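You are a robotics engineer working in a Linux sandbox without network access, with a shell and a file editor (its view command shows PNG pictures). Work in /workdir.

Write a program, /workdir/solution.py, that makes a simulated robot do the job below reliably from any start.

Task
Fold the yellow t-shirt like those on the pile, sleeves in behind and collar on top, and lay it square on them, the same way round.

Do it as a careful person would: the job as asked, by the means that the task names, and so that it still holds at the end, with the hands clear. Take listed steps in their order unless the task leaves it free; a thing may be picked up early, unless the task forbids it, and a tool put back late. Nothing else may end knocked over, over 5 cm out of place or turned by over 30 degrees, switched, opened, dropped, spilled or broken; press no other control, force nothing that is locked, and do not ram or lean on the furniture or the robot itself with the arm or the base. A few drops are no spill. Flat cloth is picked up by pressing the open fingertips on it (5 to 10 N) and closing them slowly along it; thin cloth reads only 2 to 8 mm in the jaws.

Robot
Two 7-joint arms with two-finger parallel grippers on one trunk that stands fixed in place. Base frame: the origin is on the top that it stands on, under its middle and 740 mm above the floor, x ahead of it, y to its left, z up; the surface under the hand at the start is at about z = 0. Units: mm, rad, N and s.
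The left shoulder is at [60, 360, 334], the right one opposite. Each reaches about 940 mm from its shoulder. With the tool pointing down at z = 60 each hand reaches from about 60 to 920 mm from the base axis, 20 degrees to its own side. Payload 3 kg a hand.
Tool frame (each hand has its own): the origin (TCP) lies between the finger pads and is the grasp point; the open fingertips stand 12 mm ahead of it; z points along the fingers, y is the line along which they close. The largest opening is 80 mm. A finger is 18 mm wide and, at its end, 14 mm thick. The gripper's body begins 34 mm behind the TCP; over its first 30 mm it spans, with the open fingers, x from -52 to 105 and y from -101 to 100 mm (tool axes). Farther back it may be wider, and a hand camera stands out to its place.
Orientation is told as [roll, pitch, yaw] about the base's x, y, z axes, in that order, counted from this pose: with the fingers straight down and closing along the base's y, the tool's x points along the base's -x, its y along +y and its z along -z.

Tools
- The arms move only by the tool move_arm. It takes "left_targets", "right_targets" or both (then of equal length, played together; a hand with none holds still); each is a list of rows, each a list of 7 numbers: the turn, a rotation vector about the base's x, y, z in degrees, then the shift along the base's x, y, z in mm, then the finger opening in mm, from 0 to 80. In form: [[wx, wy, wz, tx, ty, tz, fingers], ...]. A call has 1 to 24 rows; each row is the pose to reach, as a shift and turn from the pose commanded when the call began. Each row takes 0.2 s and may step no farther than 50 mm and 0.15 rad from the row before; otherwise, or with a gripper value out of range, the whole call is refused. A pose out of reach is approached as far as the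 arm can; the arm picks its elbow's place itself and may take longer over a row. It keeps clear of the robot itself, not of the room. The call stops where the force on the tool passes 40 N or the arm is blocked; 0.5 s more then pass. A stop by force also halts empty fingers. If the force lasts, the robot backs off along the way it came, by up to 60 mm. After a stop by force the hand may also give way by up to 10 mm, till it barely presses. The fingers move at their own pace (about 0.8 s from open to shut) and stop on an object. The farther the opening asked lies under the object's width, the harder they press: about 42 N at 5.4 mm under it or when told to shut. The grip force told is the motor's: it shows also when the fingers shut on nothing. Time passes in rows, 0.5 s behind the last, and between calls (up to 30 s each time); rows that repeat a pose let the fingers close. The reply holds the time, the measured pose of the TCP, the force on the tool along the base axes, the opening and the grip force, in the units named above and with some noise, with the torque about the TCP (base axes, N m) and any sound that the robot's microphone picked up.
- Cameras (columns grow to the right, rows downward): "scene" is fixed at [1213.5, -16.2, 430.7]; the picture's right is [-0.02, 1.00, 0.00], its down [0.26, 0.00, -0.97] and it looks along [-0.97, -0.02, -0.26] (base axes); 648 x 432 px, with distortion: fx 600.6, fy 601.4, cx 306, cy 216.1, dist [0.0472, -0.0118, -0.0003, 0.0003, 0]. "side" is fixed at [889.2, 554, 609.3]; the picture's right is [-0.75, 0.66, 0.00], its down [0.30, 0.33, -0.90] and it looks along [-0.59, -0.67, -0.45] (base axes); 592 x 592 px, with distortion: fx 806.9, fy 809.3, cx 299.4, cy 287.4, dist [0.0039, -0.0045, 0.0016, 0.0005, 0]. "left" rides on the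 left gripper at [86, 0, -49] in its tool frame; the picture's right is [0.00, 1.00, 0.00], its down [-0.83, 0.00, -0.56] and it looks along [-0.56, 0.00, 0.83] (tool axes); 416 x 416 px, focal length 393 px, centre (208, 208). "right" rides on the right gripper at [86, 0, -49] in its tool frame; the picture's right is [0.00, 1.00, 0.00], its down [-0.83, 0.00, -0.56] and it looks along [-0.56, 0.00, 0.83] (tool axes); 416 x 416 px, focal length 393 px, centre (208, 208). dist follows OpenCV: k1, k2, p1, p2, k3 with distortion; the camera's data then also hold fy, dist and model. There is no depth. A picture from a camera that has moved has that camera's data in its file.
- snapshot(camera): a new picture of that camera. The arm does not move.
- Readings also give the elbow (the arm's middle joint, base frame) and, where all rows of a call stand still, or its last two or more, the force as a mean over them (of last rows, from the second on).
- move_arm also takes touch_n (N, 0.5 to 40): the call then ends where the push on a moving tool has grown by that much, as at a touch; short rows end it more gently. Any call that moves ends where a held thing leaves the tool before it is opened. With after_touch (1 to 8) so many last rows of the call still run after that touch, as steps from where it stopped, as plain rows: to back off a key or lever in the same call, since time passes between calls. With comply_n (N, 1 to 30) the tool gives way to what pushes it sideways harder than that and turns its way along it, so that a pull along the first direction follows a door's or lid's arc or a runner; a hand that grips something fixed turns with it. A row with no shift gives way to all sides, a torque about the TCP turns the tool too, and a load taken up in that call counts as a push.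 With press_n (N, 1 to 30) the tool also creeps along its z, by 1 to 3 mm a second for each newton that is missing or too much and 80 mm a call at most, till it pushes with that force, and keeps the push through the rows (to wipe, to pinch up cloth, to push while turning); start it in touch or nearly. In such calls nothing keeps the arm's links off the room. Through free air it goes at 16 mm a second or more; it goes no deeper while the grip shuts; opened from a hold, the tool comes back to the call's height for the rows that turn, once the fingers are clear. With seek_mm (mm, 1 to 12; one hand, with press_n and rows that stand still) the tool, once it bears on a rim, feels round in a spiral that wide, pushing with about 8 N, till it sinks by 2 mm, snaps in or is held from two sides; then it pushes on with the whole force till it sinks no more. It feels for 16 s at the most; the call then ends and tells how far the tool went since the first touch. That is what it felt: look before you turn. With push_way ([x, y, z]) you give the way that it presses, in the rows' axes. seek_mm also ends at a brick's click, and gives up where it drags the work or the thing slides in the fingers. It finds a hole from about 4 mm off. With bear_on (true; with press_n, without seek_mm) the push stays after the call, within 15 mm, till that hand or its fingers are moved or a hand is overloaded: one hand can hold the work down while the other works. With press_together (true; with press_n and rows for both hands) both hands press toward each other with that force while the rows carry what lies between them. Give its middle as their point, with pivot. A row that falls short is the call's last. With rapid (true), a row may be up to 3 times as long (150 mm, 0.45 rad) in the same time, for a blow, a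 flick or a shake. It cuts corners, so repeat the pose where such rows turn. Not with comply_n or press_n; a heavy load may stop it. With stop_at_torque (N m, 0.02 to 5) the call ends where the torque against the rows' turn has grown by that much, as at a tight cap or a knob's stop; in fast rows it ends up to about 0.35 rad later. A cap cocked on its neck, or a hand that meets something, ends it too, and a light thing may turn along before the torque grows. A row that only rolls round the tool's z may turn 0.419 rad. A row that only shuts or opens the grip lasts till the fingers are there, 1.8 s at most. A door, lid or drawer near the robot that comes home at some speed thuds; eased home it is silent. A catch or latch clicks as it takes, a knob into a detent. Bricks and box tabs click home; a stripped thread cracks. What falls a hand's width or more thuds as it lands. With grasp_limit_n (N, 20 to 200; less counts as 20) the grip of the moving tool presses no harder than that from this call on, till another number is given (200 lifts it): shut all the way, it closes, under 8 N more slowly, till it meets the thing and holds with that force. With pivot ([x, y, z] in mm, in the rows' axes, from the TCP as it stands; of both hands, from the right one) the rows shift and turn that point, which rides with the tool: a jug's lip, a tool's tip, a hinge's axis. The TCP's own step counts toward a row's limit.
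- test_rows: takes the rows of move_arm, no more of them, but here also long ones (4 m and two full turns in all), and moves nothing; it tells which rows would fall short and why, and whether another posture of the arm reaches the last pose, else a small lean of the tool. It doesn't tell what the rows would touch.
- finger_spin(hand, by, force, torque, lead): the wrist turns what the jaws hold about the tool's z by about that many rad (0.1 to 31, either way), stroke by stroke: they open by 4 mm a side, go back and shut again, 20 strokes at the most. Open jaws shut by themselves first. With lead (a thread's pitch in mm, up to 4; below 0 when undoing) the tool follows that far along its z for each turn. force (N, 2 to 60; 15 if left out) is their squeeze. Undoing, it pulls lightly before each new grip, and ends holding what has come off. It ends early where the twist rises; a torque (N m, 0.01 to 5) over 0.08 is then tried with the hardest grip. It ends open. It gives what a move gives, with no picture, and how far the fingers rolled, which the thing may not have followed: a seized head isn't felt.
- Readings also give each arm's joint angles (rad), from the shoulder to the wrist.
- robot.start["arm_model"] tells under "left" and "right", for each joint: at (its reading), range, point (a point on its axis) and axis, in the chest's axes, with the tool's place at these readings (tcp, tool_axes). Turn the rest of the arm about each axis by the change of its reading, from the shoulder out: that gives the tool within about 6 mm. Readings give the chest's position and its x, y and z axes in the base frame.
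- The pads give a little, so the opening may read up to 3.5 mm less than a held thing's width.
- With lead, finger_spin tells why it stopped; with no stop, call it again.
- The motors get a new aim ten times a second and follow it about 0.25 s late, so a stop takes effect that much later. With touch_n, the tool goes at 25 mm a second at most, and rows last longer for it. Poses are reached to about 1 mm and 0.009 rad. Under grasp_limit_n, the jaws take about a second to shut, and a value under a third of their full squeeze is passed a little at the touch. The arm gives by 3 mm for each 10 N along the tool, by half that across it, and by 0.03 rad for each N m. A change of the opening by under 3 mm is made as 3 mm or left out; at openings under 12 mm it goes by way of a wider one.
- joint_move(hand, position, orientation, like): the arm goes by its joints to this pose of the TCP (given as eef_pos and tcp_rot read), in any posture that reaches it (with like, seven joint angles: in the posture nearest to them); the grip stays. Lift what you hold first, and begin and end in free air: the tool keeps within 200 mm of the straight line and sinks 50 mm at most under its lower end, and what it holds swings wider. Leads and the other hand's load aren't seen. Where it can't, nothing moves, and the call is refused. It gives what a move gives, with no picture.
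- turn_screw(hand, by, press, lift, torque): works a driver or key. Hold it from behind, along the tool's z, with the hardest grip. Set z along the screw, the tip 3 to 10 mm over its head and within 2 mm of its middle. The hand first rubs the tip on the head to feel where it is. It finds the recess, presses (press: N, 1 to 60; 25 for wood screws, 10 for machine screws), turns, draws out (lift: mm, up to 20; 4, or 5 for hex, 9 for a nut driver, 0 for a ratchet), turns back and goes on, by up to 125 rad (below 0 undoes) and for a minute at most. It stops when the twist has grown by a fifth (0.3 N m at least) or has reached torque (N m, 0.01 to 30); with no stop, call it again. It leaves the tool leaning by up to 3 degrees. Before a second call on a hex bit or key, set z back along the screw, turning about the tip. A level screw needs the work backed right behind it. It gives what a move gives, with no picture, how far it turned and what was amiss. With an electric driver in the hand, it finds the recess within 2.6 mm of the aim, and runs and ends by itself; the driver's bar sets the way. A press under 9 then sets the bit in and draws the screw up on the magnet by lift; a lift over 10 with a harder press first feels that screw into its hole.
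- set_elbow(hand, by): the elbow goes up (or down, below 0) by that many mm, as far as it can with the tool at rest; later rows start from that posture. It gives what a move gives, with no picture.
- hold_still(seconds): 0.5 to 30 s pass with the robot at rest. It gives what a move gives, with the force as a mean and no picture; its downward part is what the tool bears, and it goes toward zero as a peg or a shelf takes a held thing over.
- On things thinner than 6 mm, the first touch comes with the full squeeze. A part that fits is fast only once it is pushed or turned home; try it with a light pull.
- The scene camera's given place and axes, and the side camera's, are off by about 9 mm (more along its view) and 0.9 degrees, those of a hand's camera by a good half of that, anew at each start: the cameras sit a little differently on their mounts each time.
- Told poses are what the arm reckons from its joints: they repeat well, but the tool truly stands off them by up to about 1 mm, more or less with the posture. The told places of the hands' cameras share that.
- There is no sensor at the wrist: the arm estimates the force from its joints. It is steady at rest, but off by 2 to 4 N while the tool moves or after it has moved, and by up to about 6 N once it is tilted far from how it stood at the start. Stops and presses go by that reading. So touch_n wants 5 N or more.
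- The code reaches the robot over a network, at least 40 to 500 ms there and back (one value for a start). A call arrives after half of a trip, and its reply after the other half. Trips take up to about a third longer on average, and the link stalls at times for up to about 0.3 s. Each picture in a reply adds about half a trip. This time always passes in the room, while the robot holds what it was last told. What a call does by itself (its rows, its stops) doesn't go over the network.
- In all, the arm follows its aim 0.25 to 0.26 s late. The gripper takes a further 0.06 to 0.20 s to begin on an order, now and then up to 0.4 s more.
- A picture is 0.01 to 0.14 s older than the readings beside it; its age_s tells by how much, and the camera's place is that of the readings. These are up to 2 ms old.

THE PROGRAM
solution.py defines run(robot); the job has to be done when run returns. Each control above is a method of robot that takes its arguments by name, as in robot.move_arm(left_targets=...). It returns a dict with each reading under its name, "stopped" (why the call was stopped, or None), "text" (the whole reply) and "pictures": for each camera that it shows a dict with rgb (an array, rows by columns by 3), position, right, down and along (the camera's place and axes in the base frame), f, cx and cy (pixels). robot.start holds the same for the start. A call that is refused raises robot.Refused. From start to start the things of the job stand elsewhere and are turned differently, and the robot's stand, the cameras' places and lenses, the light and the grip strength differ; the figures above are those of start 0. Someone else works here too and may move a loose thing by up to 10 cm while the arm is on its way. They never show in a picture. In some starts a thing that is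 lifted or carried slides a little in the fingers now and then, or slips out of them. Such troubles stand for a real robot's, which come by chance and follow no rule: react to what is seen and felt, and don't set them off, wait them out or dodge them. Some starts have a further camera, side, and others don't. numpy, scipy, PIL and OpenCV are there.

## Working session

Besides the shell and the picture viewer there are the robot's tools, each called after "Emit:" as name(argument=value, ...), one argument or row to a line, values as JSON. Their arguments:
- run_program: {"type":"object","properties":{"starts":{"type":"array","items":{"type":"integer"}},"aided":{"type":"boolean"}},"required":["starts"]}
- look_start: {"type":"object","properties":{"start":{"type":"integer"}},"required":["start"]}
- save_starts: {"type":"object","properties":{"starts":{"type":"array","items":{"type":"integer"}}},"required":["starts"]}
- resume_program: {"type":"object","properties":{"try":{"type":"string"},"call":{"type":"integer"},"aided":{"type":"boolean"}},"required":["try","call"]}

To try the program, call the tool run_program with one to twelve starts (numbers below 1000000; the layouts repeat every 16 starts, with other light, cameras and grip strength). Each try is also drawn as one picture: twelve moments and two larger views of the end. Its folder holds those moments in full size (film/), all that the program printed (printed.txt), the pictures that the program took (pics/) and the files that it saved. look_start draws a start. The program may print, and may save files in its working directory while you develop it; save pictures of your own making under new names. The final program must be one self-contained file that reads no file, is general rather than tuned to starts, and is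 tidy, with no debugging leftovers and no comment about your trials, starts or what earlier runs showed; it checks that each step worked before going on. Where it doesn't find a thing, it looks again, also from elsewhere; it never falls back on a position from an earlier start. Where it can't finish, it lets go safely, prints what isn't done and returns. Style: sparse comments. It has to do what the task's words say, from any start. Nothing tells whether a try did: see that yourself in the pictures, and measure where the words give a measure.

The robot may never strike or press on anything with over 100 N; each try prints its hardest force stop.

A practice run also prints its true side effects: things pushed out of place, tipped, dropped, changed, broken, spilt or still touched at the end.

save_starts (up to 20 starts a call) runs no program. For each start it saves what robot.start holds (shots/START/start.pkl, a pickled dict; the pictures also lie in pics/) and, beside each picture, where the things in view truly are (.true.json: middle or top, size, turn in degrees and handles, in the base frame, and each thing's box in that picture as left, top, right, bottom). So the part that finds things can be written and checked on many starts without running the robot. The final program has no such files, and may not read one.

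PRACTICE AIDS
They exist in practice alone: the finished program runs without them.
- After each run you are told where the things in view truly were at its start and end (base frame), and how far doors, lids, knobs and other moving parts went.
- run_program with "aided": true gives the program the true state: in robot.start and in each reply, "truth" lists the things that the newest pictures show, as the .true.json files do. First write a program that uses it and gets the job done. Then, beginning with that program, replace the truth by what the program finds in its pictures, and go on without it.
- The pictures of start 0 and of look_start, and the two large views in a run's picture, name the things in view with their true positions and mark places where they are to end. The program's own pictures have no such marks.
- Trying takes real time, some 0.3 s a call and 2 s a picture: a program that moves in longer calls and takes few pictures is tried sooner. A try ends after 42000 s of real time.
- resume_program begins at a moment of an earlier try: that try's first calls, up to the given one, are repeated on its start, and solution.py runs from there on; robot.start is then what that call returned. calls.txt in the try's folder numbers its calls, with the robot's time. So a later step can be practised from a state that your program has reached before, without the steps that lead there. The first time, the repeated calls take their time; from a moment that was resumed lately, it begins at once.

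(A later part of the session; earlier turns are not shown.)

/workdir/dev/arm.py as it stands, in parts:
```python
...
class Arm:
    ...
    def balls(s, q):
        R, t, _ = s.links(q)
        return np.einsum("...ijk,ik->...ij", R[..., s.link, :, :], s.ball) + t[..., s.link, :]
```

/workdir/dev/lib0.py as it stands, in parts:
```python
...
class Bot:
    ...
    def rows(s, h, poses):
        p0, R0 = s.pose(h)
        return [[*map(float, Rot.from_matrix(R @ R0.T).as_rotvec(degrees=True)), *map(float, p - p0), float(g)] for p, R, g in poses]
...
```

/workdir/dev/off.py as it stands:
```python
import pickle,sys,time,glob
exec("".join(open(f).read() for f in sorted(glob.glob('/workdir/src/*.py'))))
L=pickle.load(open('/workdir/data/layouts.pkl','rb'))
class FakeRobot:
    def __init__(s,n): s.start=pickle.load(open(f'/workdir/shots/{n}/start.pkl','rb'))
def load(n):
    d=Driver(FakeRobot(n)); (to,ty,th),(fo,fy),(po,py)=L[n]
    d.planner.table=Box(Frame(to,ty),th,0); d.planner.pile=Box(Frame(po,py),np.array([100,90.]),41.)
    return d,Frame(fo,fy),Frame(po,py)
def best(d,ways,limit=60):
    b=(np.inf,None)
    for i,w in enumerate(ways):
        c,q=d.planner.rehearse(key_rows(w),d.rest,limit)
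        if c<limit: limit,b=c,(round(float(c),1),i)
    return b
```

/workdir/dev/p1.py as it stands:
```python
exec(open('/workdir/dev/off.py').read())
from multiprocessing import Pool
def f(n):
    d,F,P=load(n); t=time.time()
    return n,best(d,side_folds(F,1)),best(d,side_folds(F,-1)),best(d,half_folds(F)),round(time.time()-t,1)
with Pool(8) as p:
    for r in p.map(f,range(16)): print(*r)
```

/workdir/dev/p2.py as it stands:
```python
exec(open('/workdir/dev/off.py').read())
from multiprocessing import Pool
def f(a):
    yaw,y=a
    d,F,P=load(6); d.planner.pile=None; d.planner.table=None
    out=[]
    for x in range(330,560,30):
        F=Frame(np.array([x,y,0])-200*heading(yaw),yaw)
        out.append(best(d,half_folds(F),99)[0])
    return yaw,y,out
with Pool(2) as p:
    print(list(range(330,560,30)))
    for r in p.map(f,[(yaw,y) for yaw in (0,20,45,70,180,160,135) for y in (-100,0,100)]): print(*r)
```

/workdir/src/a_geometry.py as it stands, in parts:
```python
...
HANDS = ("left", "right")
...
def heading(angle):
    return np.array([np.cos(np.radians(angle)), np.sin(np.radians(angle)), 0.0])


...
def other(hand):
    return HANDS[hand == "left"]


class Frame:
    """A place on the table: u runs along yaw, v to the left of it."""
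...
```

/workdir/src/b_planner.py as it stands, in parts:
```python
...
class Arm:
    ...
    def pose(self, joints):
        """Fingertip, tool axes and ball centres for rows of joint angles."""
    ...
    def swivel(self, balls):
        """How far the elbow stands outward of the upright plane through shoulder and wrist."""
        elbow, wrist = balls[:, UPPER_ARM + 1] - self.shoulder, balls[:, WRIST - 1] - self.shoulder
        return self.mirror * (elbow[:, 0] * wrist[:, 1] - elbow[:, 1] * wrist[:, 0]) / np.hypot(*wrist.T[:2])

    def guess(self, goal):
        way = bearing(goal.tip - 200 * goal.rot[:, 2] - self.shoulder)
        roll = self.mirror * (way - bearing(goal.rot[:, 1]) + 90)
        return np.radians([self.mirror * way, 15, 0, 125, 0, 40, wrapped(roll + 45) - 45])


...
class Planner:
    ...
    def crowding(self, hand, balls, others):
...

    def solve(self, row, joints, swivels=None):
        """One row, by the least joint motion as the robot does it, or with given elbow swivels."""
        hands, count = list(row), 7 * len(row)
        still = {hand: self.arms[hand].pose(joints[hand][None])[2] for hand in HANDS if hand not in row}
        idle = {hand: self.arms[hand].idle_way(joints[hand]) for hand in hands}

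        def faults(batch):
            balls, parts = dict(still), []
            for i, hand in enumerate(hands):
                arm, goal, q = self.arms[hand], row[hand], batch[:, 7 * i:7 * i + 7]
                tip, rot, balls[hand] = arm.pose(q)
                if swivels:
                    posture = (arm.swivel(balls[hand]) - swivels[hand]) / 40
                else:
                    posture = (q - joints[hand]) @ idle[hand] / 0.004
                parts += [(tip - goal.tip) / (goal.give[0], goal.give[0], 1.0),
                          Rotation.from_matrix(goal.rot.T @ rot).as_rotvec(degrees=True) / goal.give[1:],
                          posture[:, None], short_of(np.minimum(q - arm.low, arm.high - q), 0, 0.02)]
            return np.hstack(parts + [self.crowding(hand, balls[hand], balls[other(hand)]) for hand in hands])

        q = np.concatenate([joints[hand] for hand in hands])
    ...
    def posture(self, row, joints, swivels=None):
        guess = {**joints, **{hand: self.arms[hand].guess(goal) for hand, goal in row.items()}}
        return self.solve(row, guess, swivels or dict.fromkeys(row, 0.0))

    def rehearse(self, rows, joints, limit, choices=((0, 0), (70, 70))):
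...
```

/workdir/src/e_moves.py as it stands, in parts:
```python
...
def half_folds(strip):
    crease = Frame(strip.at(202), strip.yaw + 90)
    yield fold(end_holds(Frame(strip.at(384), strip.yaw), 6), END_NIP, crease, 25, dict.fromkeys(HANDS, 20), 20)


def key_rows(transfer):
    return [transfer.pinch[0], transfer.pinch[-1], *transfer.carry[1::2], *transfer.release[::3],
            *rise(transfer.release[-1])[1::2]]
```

```bash
cd /workdir && cat >> dev/off.py <<'E'
def explain(d,rows,sw=(0,0),first=None):
    P=d.planner
    q,c=P.posture(rows[0],d.rest,dict(zip(HANDS,sw))) if first is None else (first,0)
    for i,row in enumerate(rows):
        if i or first is not None: q,c=P.solve(row,q)
        s=f"{i:2d} c{c:6.1f}"
        B={h:P.arms[h].pose(q[h][None]) for h in HANDS}
        for h in row:
            tip,rot,b=B[h]
            cr=P.crowding(h,b,B[other(h)][2])[0]
            s+=f" |{h[0]} {np.round(row[h].tip).astype(int)} e{np.linalg.norm(tip[0]-row[h].tip):3.0f} r{np.round(Rotation.from_matrix(row[h].rot.T@rot[0]).as_rotvec(degrees=True)).astype(int)} q{np.round(q[h],1)} sw{P.arms[h].swivel(b)[0]:.0f} cr{(cr**2).sum():.1f}@{cr.argmax()}"
        print(s)
np.set_printoptions(linewidth=250,suppress=True)
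E
cat > dev/p3.py <<'E'
exec(open('/workdir/dev/off.py').read())
d,F,P=load(6); d.planner.pile=None; d.planner.table=None
yaw=180;F=Frame(np.array([450,0,0])-200*heading(yaw),yaw)
w=next(half_folds(F))
explain(d,key_rows(w)); explain(d,key_rows(w),(70,70))
E
OMP_NUM_THREADS=1 python3 dev/p3.py
```

```text
 0 c1065.9 |l [273  72   9] e  9 r[-19  11  19] q[ 1.7  0.4 -0.8  2.7 -1.7  0.1  0.8] sw-88 cr123.8@31 |r [273 -72   9] e  5 r[-16  76  35] q[-0.1  1.6  1.2  1.7 -0.9  2.2  0.9] sw206 cr247.3@71
 1 c 780.6 |l [290  72   9] e  5 r[-21  -1 -10] q[ 1.6  0.4 -0.6  2.6 -2.3  0.1  2. ] sw-80 cr76.3@32 |r [290 -72   9] e  4 r[-15  64  48] q[-0.3  1.6  1.2  1.9 -1.   2.   1.1] sw233 cr67.1@29
 2 c  95.6 |l [297  72  45] e  1 r[-42 -14  13] q[ 1.8  0.3 -0.7  2.8 -2.6  0.7  2. ] sw-56 cr4.4@32 |r [297 -72  45] e  1 r[-36  71  31] q[-0.2  1.6  1.3  1.7 -0.8  2.2  0.7] sw204 cr3.2@29
 3 c  17.8 |l [320  72  84] e  3 r[-21  -7   1] q[ 1.6  0.2 -0.7  2.6 -2.7 -0.   2. ] sw-43 cr0.0@0 |r [320 -72  84] e  2 r[-7 15  3] q[-0.7  1.6  1.5  2.5 -1.5  1.7  0.2] sw299 cr0.0@0
 4 c   0.9 |l [355  72 115] e  0 r[-11   1   0] q[ 1.3  0.4 -0.7  2.3 -2.7 -0.5  2. ] sw-58 cr0.0@0 |r [355 -72 115] e  0 r[6 6 0] q[-0.9  1.6  1.6  2.6 -1.7  1.6  0.1] sw308 cr0.0@0
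 5 c   1.6 |l [399  72 135] e  0 r[-15  -5   0] q[ 1.1  0.3 -0.6  2.2 -2.6 -0.5  1.8] sw-45 cr0.0@0 |r [399 -72 135] e  0 r[5 7 0] q[-0.8  1.6  1.6  2.5 -1.6  1.7  0. ] sw295 cr0.0@0
 6 c   2.6 |l [448  72 144] e  0 r[-21  -6   0] q[ 1.   0.4 -0.5  2.1 -2.6 -0.5  1.7] sw-47 cr0.0@0 |r [448 -72 144] e  0 r[4 7 0] q[-0.8  1.6  1.7  2.3 -1.5  1.7 -0.1] sw279 cr0.0@0
 7 c   3.7 |l [497  72 140] e  0 r[-26  -7   0] q[ 0.9  0.4 -0.5  2.  -2.5 -0.5  1.6] sw-49 cr0.0@0 |r [497 -72 140] e  0 r[3 7 0] q[-0.7  1.6  1.6  2.1 -1.5  1.7 -0.2] sw259 cr0.0@0
 8 c   4.9 |l [541  72 124] e  0 r[-30  -8   0] q[ 0.8  0.5 -0.4  1.9 -2.5 -0.5  1.5] sw-49 cr0.0@0 |r [541 -72 124] e  0 r[3 9 0] q[-0.7  1.6  1.6  1.9 -1.4  1.7 -0.3] sw237 cr0.0@0
 9 c   6.2 |l [576  72  97] e  0 r[-33  -9   0] q[ 0.7  0.6 -0.4  1.8 -2.4 -0.5  1.4] sw-46 cr0.0@0 |r [576 -72  97] e  0 r[ 4 11  0] q[-0.6  1.6  1.6  1.8 -1.5  1.7 -0.4] sw215 cr0.0@0
10 c   7.7 |l [599  72  63] e  0 r[-35  -9   0] q[ 0.6  0.8 -0.3  1.7 -2.4 -0.5  1.4] sw-44 cr0.0@0 |r [599 -72  63] e  0 r[ 6 15  0] q[-0.5  1.6  1.5  1.6 -1.5  1.7 -0.4] sw198 cr0.0@0
11 c   9.7 |l [606  72  25] e  0 r[-36  -9   0] q[ 0.6  0.9 -0.3  1.6 -2.3 -0.5  1.3] sw-40 cr0.0@0 |r [606 -72  25] e  0 r[11 19  0] q[-0.4  1.6  1.4  1.6 -1.6  1.7 -0.5] sw192 cr0.0@0
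12 c  17.3 |l [612  72  25] e  1 r[-27 -18  -1] q[ 0.3  0.9 -0.1  1.6 -2.2 -0.5  1.2] sw-9 cr0.0@0 |r [612 -72  25] e  0 r[ 4 20  0] q[-0.4  1.6  1.5  1.5 -1.6  1.7 -0.5] sw183 cr0.0@0
13 c   8.0 |l [640  72  17] e  1 r[-18 -13  -1] q[ 0.4  0.9 -0.2  1.5 -2.3 -0.5  1.2] sw-27 cr0.0@0 |r [640 -72  17] e  0 r[ 4 15  0] q[-0.5  1.6  1.4  1.7 -1.8  1.5 -0.4] sw202 cr0.0@0
14 c  10.0 |l [672  72  35] e  1 r[-21 -14  -1] q[ 0.4  1.  -0.2  1.4 -2.3 -0.5  1.2] sw-24 cr0.0@0 |r [672 -72  35] e  0 r[ 2 14 -1] q[-0.5  1.6  1.5  1.6 -1.7  1.6 -0.5] sw184 cr0.0@0
15 c   3.8 |l [672  72  97] e  0 r[-27  -8   0] q[ 0.6  0.8 -0.4  1.5 -2.4 -0.5  1.4] sw-51 cr0.0@0 |r [672 -72  97] e  0 r[2 5 0] q[-0.6  1.6  1.6  1.6 -1.6  1.5 -0.5] sw197 cr0.0@0
16 c   4.8 |l [672  72 170] e  0 r[-31  -9   0] q[ 0.7  0.7 -0.5  1.5 -2.4 -0.5  1.4] sw-53 cr0.0@0 |r [672 -72 170] e  0 r[0 0 0] q[-0.6  1.6  1.7  1.6 -1.5  1.6 -0.5] sw196 cr0.0@0
17 c   6.3 |l [672  72 240] e  0 r[-35 -10   0] q[ 0.8  0.6 -0.6  1.6 -2.5 -0.5  1.5] sw-54 cr0.0@0 |r [672 -72 240] e  0 r[0 0 0] q[-0.6  1.5  1.8  1.6 -1.4  1.7 -0.5] sw189 cr0.0@0
 0 c1355.5 |l [273  72   9] e  7 r[-15  59  53] q[ 0.8  0.6  0.5  2.4 -1.2  1.3 -0.2] sw87 cr104.7@29 |r [273 -72   9] e  7 r[-17  65  51] q[ 0.5  0.8  0.4  2.  -0.2  1.5  0.5] sw71 cr105.7@28
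 1 c1344.5 |l [290  72   9] e  6 r[-18  52  52] q[ 0.7  0.6  0.5  2.5 -1.3  1.2 -0.1] sw79 cr108.4@31 |r [290 -72   9] e  7 r[-19  66  50] q[ 0.5  0.8  0.4  2.  -0.2  1.5  0.4] sw68 cr110.2@28
 2 c 114.4 |l [297  72  45] e  1 r[-35  60  31] q[ 0.9  0.6  0.5  2.4 -1.2  1.5  0.2] sw74 cr1.5@85 |r [297 -72  45] e  6 r[-51  -9  17] q[-0.4  0.6  0.9  2.5  0.3  0.8 -1.1] sw136 cr2.0@69
 3 c  17.7 |l [320  72  84] e  4 r[-16   6   0] q[ 0.2  0.1  0.6  2.8 -1.2  0.3  0.3] sw14 cr0.0@0 |r [320 -72  84] e  2 r[-11   1   0] q[-0.2  0.1  1.   2.7  0.2  0.4 -1. ] sw39 cr0.0@0
 4 c   1.0 |l [355  72 115] e  0 r[-15  -1   0] q[ 0.1  0.   0.6  2.8 -0.6  0.1 -0.3] sw2 cr0.0@0 |r [355 -72 115] e  0 r[0 0 0] q[-0.3  0.   1.   2.7  0.2  0.4 -1. ] sw6 cr0.0@0
 5 c   1.0 |l [399  72 135] e  0 r[-13   3   0] q[ 0.1  0.   0.6  2.7 -0.2  0.3 -0.7] sw2 cr0.0@0 |r [399 -72 135] e  0 r[0 0 0] q[-0.3  0.1  1.   2.6  0.2  0.5 -1. ] sw17 cr0.0@0
 6 c   0.0 |l [448  72 144] e  0 r[-1  0  0] q[-0.   0.1  0.6  2.4  0.1  0.6 -1.1] sw25 cr0.0@0 |r [448 -72 144] e  0 r[0 0 0] q[-0.3  0.2  0.9  2.4 -0.   0.6 -1. ] sw47 cr0.0@0
 7 c   0.0 |l [497  72 140] e  0 r[0 0 0] q[-0.   0.3  0.6  2.3  0.   0.7 -1.1] sw42 cr0.0@0 |r [497 -72 140] e  0 r[0 0 0] q[-0.3  0.4  0.8  2.3 -0.1  0.7 -1. ] sw71 cr0.0@0
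 8 c   0.0 |l [541  72 124] e  0 r[0 0 0] q[-0.   0.4  0.5  2.1 -0.   0.8 -1.1] sw53 cr0.0@0 |r [541 -72 124] e  0 r[0 0 0] q[-0.2  0.5  0.7  2.1 -0.2  0.8 -1. ] sw85 cr0.0@0
 9 c   0.0 |l [576  72  97] e  0 r[0 0 0] q[ 0.   0.6  0.5  1.9 -0.1  0.9 -1.1] sw59 cr0.0@0 |r [576 -72  97] e  0 r[0 0 0] q[-0.2  0.7  0.7  1.9 -0.3  0.9 -1. ] sw91 cr0.0@0
10 c   0.0 |l [599  72  63] e  0 r[-1  0  0] q[ 0.   0.7  0.4  1.8 -0.1  0.9 -1.1] sw62 cr0.0@0 |r [599 -72  63] e  0 r[1 0 0] q[-0.1  0.8  0.6  1.8 -0.3  0.9 -1. ] sw92 cr0.0@0
11 c   0.0 |l [606  72  25] e  0 r[-1  0  0] q[ 0.1  0.8  0.4  1.7 -0.1  1.  -1.1] sw62 cr0.0@0 |r [606 -72  25] e  0 r[1 0 0] q[-0.1  0.9  0.6  1.7 -0.3  1.  -1. ] sw90 cr0.0@0
12 c   0.0 |l [612  72  25] e  0 r[0 0 0] q[ 0.1  0.8  0.4  1.7 -0.1  0.9 -1.1] sw60 cr0.0@0 |r [612 -72  25] e  0 r[0 0 0] q[-0.1  0.9  0.6  1.7 -0.3  0.9 -1. ] sw89 cr0.0@0
13 c   0.0 |l [640  72  17] e  0 r[0 0 0] q[ 0.1  0.8  0.3  1.8 -0.2  0.5 -1. ] sw51 cr0.0@0 |r [640 -72  17] e  0 r[0 0 0] q[-0.   0.8  0.5  1.8 -0.5  0.6 -0.9] sw79 cr0.0@0
14 c   0.0 |l [672  72  35] e  0 r[0 0 0] q[ 0.1  0.8  0.3  1.7 -0.2  0.6 -1. ] sw49 cr0.0@0 |r [672 -72  35] e  0 r[0 0 0] q[-0.   0.9  0.5  1.7 -0.5  0.7 -0.9] sw76 cr0.0@0
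15 c   0.0 |l [672  72  97] e  0 r[-1  0  0] q[ 0.1  0.7  0.4  1.7 -0.2  0.7 -1. ] sw48 cr0.0@0 |r [672 -72  97] e  0 r[1 0 0] q[-0.1  0.7  0.6  1.7 -0.4  0.7 -0.9] sw75 cr0.0@0
16 c   0.0 |l [672  72 170] e  0 r[-1  0  0] q[ 0.1  0.6  0.4  1.7 -0.2  0.8 -1.1] sw45 cr0.0@0 |r [672 -72 170] e  0 r[1 0 0] q[-0.1  0.6  0.6  1.7 -0.3  0.9 -0.9] sw72 cr0.0@0
17 c   0.0 |l [672  72 240] e  0 r[-1  0  0] q[ 0.   0.5  0.4  1.7 -0.1  1.  -1.1] sw40 cr0.0@0 |r [672 -72 240] e  0 r[1 0 0] q[-0.2  0.5  0.7  1.7 -0.3  1.  -1. ] sw66 cr0.0@0
```

```bash
cd /workdir && python3 - <<'E'
p='src/b_planner.py'; s=open(p).read()
s=s.replace("def solve(self, row, joints, swivels=None):","def solve(self, row, joints, swivels=None, alone=False):")
s=s.replace("""            return np.hstack(parts + [self.crowding(hand, balls[hand], balls[other(hand)]) for hand in hands])
""","""            if not alone:
                parts += [self.crowding(hand, balls[hand], balls[other(hand)]) for hand in hands]
            return np.hstack(parts)
""")
s=s.replace("""        guess = {**joints, **{hand: self.arms[hand].guess(goal) for hand, goal in row.items()}}
        return self.solve(row, guess, swivels or dict.fromkeys(row, 0.0))
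""","""        swivels = swivels or dict.fromkeys(row, 0.0)
        joints = {**joints, **{hand: self.arms[hand].guess(goal) for hand, goal in row.items()}}
        for hand, goal in row.items():
            joints = self.solve({hand: goal._replace(give=(10.0, 2.0, 2.0, 2.0))}, joints, swivels, alone=True)[0]
        return self.solve(row, joints, swivels)
""")
open(p,'w').write(s)
E
time OMP_NUM_THREADS=1 python3 dev/p2.py; time OMP_NUM_THREADS=1 python3 dev/p1.py
```

```text
[330, 360, 390, 420, 450, 480, 510, 540]
0 -100 [51.8, 74.3, 68.8, 5.4, 3.4, 2.0, 1.8, 0.5]
0 0 [20.7, 8.3, 1.9, 1.8, 1.9, 10.7, 5.5, 6.5]
0 100 [51.8, 72.0, 55.6, 5.3, 3.3, 2.0, 1.8, 0.5]
20 -100 [38.5, 24.0, inf, 51.9, 4.4, 2.2, 1.5, 0.8]
20 0 [38.6, 20.9, 8.6, 1.6, 2.7, 1.3, 1.4, 1.4]
20 100 [18.6, 23.3, 7.8, 5.6, 1.7, 2.3, 4.7, 8.3]
45 -100 [inf, inf, 75.0, 45.8, 2.1, 1.1, 1.3, 1.1]
45 0 [26.8, 7.0, 4.0, 3.1, 3.1, 1.4, 1.1, 1.2]
45 100 [11.9, 30.1, 1.3, 4.0, 0.6, 5.4, 30.1, 82.0]
70 -100 [4.5, 2.7, 2.8, 1.5, 1.9, 1.8, 1.4, 0.9]
70 0 [2.4, 2.0, 1.2, 1.9, 2.1, 1.4, 0.7, 5.5]
70 100 [6.7, 7.2, 1.0, 1.9, 4.1, 19.0, 51.8, inf]
180 -100 [85.1, 35.6, 7.8, 13.9, 2.0, 1.3, 1.4, 0.9]
180 0 [19.8, 2.0, 2.8, 2.9, 2.7, 3.1, 1.4, 1.4]
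180 100 [85.0, 35.5, 7.8, 13.8, 2.0, 1.3, 1.4, 0.9]
160 -100 [20.8, 3.9, 2.4, 0.8, 1.0, 2.6, 1.4, 3.5]
160 0 [82.2, 26.8, 2.9, 2.8, 0.3, 1.1, 0.9, 0.8]
160 100 [inf, 52.5, 17.9, 4.6, 4.3, 0.8, 0.5, 0.6]
135 -100 [13.9, 1.3, 3.0, 3.5, 2.8, 3.0, 7.4, 15.6]
135 0 [20.5, 3.8, 1.7, 4.9, 2.1, 2.3, 1.8, 1.5]
135 100 [89.6, 45.9, 1.3, 2.8, 1.1, 1.3, 1.3, 0.8]
0 (inf, None) (7.5, 0) (inf, None) 22.7
1 (0.2, 2) (1.1, 2) (7.1, 0) 17.9
2 (57.2, 6) (6.2, 6) (inf, None) 31.4
3 (0.7, 4) (0.7, 3) (inf, None) 23.9
4 (0.3, 4) (0.9, 3) (7.6, 0) 18.7
5 (0.2, 4) (0.4, 3) (4.4, 0) 20.1
6 (0.2, 5) (0.4, 6) (4.8, 0) 24.8
7 (1.8, 6) (1.3, 1) (12.6, 0) 31.5
8 (12.7, 6) (1.7, 1) (inf, None) 18.2
9 (0.3, 6) (0.8, 6) (inf, None) 20.2
10 (6.7, 6) (1.5, 0) (inf, None) 20.5
11 (9.6, 3) (6.8, 1) (inf, None) 21.5
12 (38.9, 6) (6.5, 0) (inf, None) 20.7
13 (1.7, 7) (0.7, 1) (14.6, 0) 19.5
14 (0.9, 6) (1.6, 4) (16.0, 0) 14.9
15 (49.3, 6) (2.4, 0) (38.4, 0) 12.8
real	0m44.208s
user	1m16.836s
sys	0m0.926s

real	0m46.845s
user	1m25.923s
sys	0m4.418s
```

```bash
cd /workdir && cat dev/e6.py; ls runs/009_start150/*.png; grep -n "snap" runs/009_start150/log.txt | cut -c1-200; cat m.py
```

```text
def run(robot):
    try: (probe if startno() // 16 == 11 else run2)(robot)
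    except Exception as e:
        import traceback; log(traceback.format_exc()); print("EXC", repr(e)[:200])
def probe(robot):
    b = setup(robot)
    sg = {"left": 1, "right": -1}
    for x in (300, 400, 500, 600):
        for ap in (0, 4, 8):
            park(b, "left"); park(b, "right")
            G = pair(sg, 130, np.array([x, 0, 150.]), 0, 0, (ap, ap), 40)
            for h in sg: fly(b, h, *G[h][:2])
            rows = [pair(sg, v, np.array([x, 0, 150.]), 0, 0, (ap, ap), 40) for v in (100, 90, 80, 75, 70, 65, 60, 55, 50)]
            r = robot.test_rows(**{h + "_targets": b.rows(h, [q[h] for q in rows]) for h in sg})
            log("PROBE", x, ap, r["text"], [k for k in r if k != "text"])
def run2(robot):
    b = setup(robot)
    F = frame_of(b.shirt)
    k = startno() // 16
    rel2 = [(6, 0, 0.7, 18), (14, -2, 0.35, 30), (22, -4, 0, 30), (34, -4, 0, 30), (46, -4, 0, 30), (58, -4, 0, 30), (66, 10, 0, 30), (66, 50, 0, 30), (66, 95, 0, 30), (66, 140, 0, 30)]
    S = dict(w=30, m=20, roll=3, h=18, rel=rel2)
    C = [dict(flip=1, land=372, v=70, w=52, m=36, roll=8, more=8),
         dict(flip=1, land=372, v=70, w=62, m=46, roll=7, more=12),
         dict(flip=1, land=385, v=70, w=52, m=36, roll=10, more=14),
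         dict(flip=1, land=385, v=70, w=66, m=50, roll=8, more=16),
         dict(flip=1, land=365, v=70, w=58, m=42, roll=8, more=4),
         dict(flip=1, land=378, v=70, w=46, m=30, roll=14, more=8),
         dict(flip=1, land=378, v=70, w=56, m=40, roll=8, more=6, press=14),
         dict(flip=0, land=10, v=70, w=52, m=36, roll=8, more=8),
         dict(flip=0, land=0, v=70, w=52, m=36, roll=10, more=14),
         dict(flip=0, land=10, v=70, w=62, m=46, roll=7, more=12),
         dict(flip=0, land=0, v=70, w=46, m=30, roll=12, more=8)][k]
    park(b, "left"); park(b, "right")
    side_fold(b, F, 1, S)
    b.snap("side", "f1")
    c = np.array(b.shirt["own_corners"])
    hem, sl = c[0][:2], c[3][:2]
    ang = np.arctan2(*(sl - hem)[::-1]) - np.arctan2(-80, 306)
    d = np.array([np.cos(ang), np.sin(ang)])
    F = Frame(hem + 150 * np.array([-d[1], d[0]]), d)
    side_fold(b, F, -1, S)
    def strip():
        b.snap("side", "f2")
        c = np.array(b.shirt["own_corners"]); hem = (c[0] + c[1])[:2] / 2; nk = np.array(b.shirt["neck"][:2])
        d = (nk - hem) / np.linalg.norm(nk - hem)
        return Frame(nk - 385 * d, d)
    F = strip()
    if C["flip"]:
        fold_over(b, Frame(F(0, 0), -F.d), 0, -C["land"], dict(v=68, w=36, m=24, roll=4, more=2))
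        b.go({h: (None, None, 80) for h in HANDS})
        look(b, "left", F(280, 0), "f3", 400); park(b, "left")
        nk = np.array(b.shirt["neck"][:2])
        turn_pack(b, "right", nk - 100 * F.d, F.yaw, (440, 0), 190, F.yaw, 0.8)
        look(b, "right", (440, 0, 0), "f4", 400); park(b, "right")
        nk = np.array(b.shirt["neck"][:2]); c = np.array(b.shirt["centre"][:2])
        log("pack", nk, c, np.degrees(np.arctan2(*(nk - c)[::-1])))
        d = vec(190)[:2]
        carry3(b, Frame(nk - 385 * d, d), 385, 385 - C["land"] / 2 - 5, b.pile, C, 1)
    else:
        F = turn_strip(b, F, (430, 0), 190, {"right": (25, 0), "left": (345, 180)})
        park(b, "right"); park(b, "left")
        F = strip()
        fold_over(b, F, 384, C["land"], dict(v=72, w=38, m=26, roll=3, more=3))
        b.go({h: (None, None, 80) for h in HANDS})
        look(b, "left", F(100, 0), "f3", 400); park(b, "left")
        turn_pack(b, "right", F(100, 0), 10, (340, 0), 10, 10, None)
        look(b, "right", (340, 0, 0), "f4", 400); park(b, "right")
        c = np.array(b.shirt["own_corners"]); hem = (c[0] + c[1])[:2] / 2
        d = vec(10)[:2]; hem = np.array([340, 0]) + d * ((hem - [340, 0]) @ d)
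        carry3(b, Frame(hem, d), 0, (384 + C["land"]) / 2 - 5, b.pile, C, 0)
runs/009_start150/chang_scene.png
runs/009_start150/chang_side.png
runs/009_start150/clay2_left.png
runs/009_start150/clay2_right.png
runs/009_start150/clay2_side.png
runs/009_start150/cover_scene.png
runs/009_start150/cover_side.png
runs/009_start150/cp_left.png
runs/009_start150/cp_right.png
runs/009_start150/f1_side.png
runs/009_start150/f2_side.png
runs/009_start150/f3_left.png
runs/009_start150/f4_right.png
runs/009_start150/film.png
runs/009_start150/final_right.png
runs/009_start150/final_side.png
runs/009_start150/finalb_right.png
28:snap f1 side [[263.0, -169.0, 2.0], [224.0, -2.0, 18.0], [525.0, -25.0, 9.0], [581.0, -175.0, 2.0]] [600.0, 68.0, 2.0] 22.0 0.79
52:snap f2 side [[241.0, -52.0, 12.0], [223.0, -2.0, 19.0], [522.0, -27.0, 10.0], [508.0, 95.0, 16.0]] [598.0, 63.0, 2.0] 26.0 0.52
76:snap f2 side [[611.0, 58.0, 12.0], [625.0, 7.0, 17.0], [327.0, 52.0, 10.0], [335.0, -70.0, 16.0]] [246.0, -31.0, 2.0] 24.0 0.52
105:snap f3 left [[607.0, 57.0, 11.0], [620.0, 2.0, 15.0], [529.0, 84.0, 17.0], [540.0, -16.0, 10.0]] [618.0, 33.0, 9.0] 49.0 0.26
122:snap f4 right [[422.0, 42.0, 10.0], [436.0, -14.0, 14.0], [343.0, 67.0, 14.0], [353.0, -32.0, 9.0]] [432.0, 18.0, 8.0] 45.0 0.26
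138:snap cp left [[408.0, 51.0, 24.0], [425.0, -25.0, 12.0], [348.0, 70.0, 12.0], [358.0, -31.0, 8.0]] [421.0, 10.0, 41.0] 52.0 0.22
139:snap cp right [[408.0, 51.0, 24.0], [425.0, -25.0, 12.0], [348.0, 70.0, 12.0], [358.0, -31.0, 8.0]] [421.0, 10.0, 41.0] 51.0 0.22
143:snap chang side [[268.0, 25.0, 230.0], [280.0, -49.0, 217.0], [222.0, 46.0, 186.0], [257.0, -49.0, 173.0]] [285.0, -14.0, 240.0] 255.0 0.12
144:snap chang scene [[268.0, 25.0, 230.0], [280.0, -49.0, 217.0], [221.0, 46.0, 186.0], [255.0, -49.0, 173.0]] [285.0, -13.0, 240.0] 255.0 0.13
148:snap cover side [[321.0, -366.0, 231.0], [335.0, -440.0, 213.0], [273.0, -348.0, 187.0], [313.0, -442.0, 173.0]] [339.0, -402.0, 240.0] 253.0 0.12
149:snap cover scene [[321.0, -366.0, 231.0], [335.0, -440.0, 213.0], [274.0, -348.0, 187.0], [313.0, -441.0, 173.0]] [339.0, -402.0, 240.0] 253.0 0.12
153:snap clay2 side [[438.0, -338.0, 77.0], [454.0, -412.0, 58.0], [375.0, -324.0, 61.0], [402.0, -424.0, 51.0]] [454.0, -375.0, 89.0] 101.0 0.23
154:snap clay2 left [[438.0, -338.0, 77.0], [454.0, -412.0, 58.0], [375.0, -324.0, 61.0], [402.0, -424.0, 51.0]] [454.0, -375.0, 89.0] 101.0 0.23
155:snap clay2 right [[438.0, -338.0, 77.0], [454.0, -412.0, 58.0], [375.0, -324.0, 61.0], [402.0, -424.0, 51.0]] [454.0, -375.0, 89.0] 101.0 0.23
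166:snap final right [[468.0, -337.0, 51.0], [485.0, -395.0, 44.0], [387.0, -319.0, 58.0], [411.0, -419.0, 49.0]] [481.0, -365.0, 42.0] 75.0 0.26
167:snap final side [[468.0, -337.0, 51.0], [485.0, -395.0, 44.0], [387.0, -319.0, 58.0], [411.0, -419.0, 49.0]] [481.0, -365.0, 42.0] 75.0 0.26
170:snap finalb right [[468.0, -337.0, 51.0], [485.0, -395.0, 44.0], [387.0, -319.0, 58.0], [411.0, -419.0, 49.0]] [481.0, -365.0, 42.0] 75.0 0.26
import sys,cv2,numpy as np,os
# usage: m.py out cols height files...
out,cols,h=sys.argv[1],int(sys.argv[2]),int(sys.argv[3])
ims=[]
for f in sys.argv[4:]:
    im=cv2.imread(f); w=int(im.shape[1]*h/im.shape[0]); im=cv2.resize(im,(w,h),interpolation=cv2.INTER_AREA if h<im.shape[0] else cv2.INTER_CUBIC)
    cv2.putText(im,os.path.basename(f)[:-4],(5,18),0,0.55,(255,0,255),2); ims.append(im)
rows=[np.hstack(ims[i:i+cols]) for i in range(0,len(ims),cols)]
W=max(r.shape[1] for r in rows)
cv2.imwrite(out,np.vstack([np.pad(r,((0,0),(0,W-r.shape[1]),(0,0))) for r in rows]))
```

```bash
cd /workdir/runs/009_start150 && python3 ../../m.py ../../view/a.png 5 380 f3_left.png f4_right.png cp_left.png cp_right.png chang_side.png cover_side.png clay2_side.png final_right.png final_side.png finalb_right.png
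```

```text
(no output)
```

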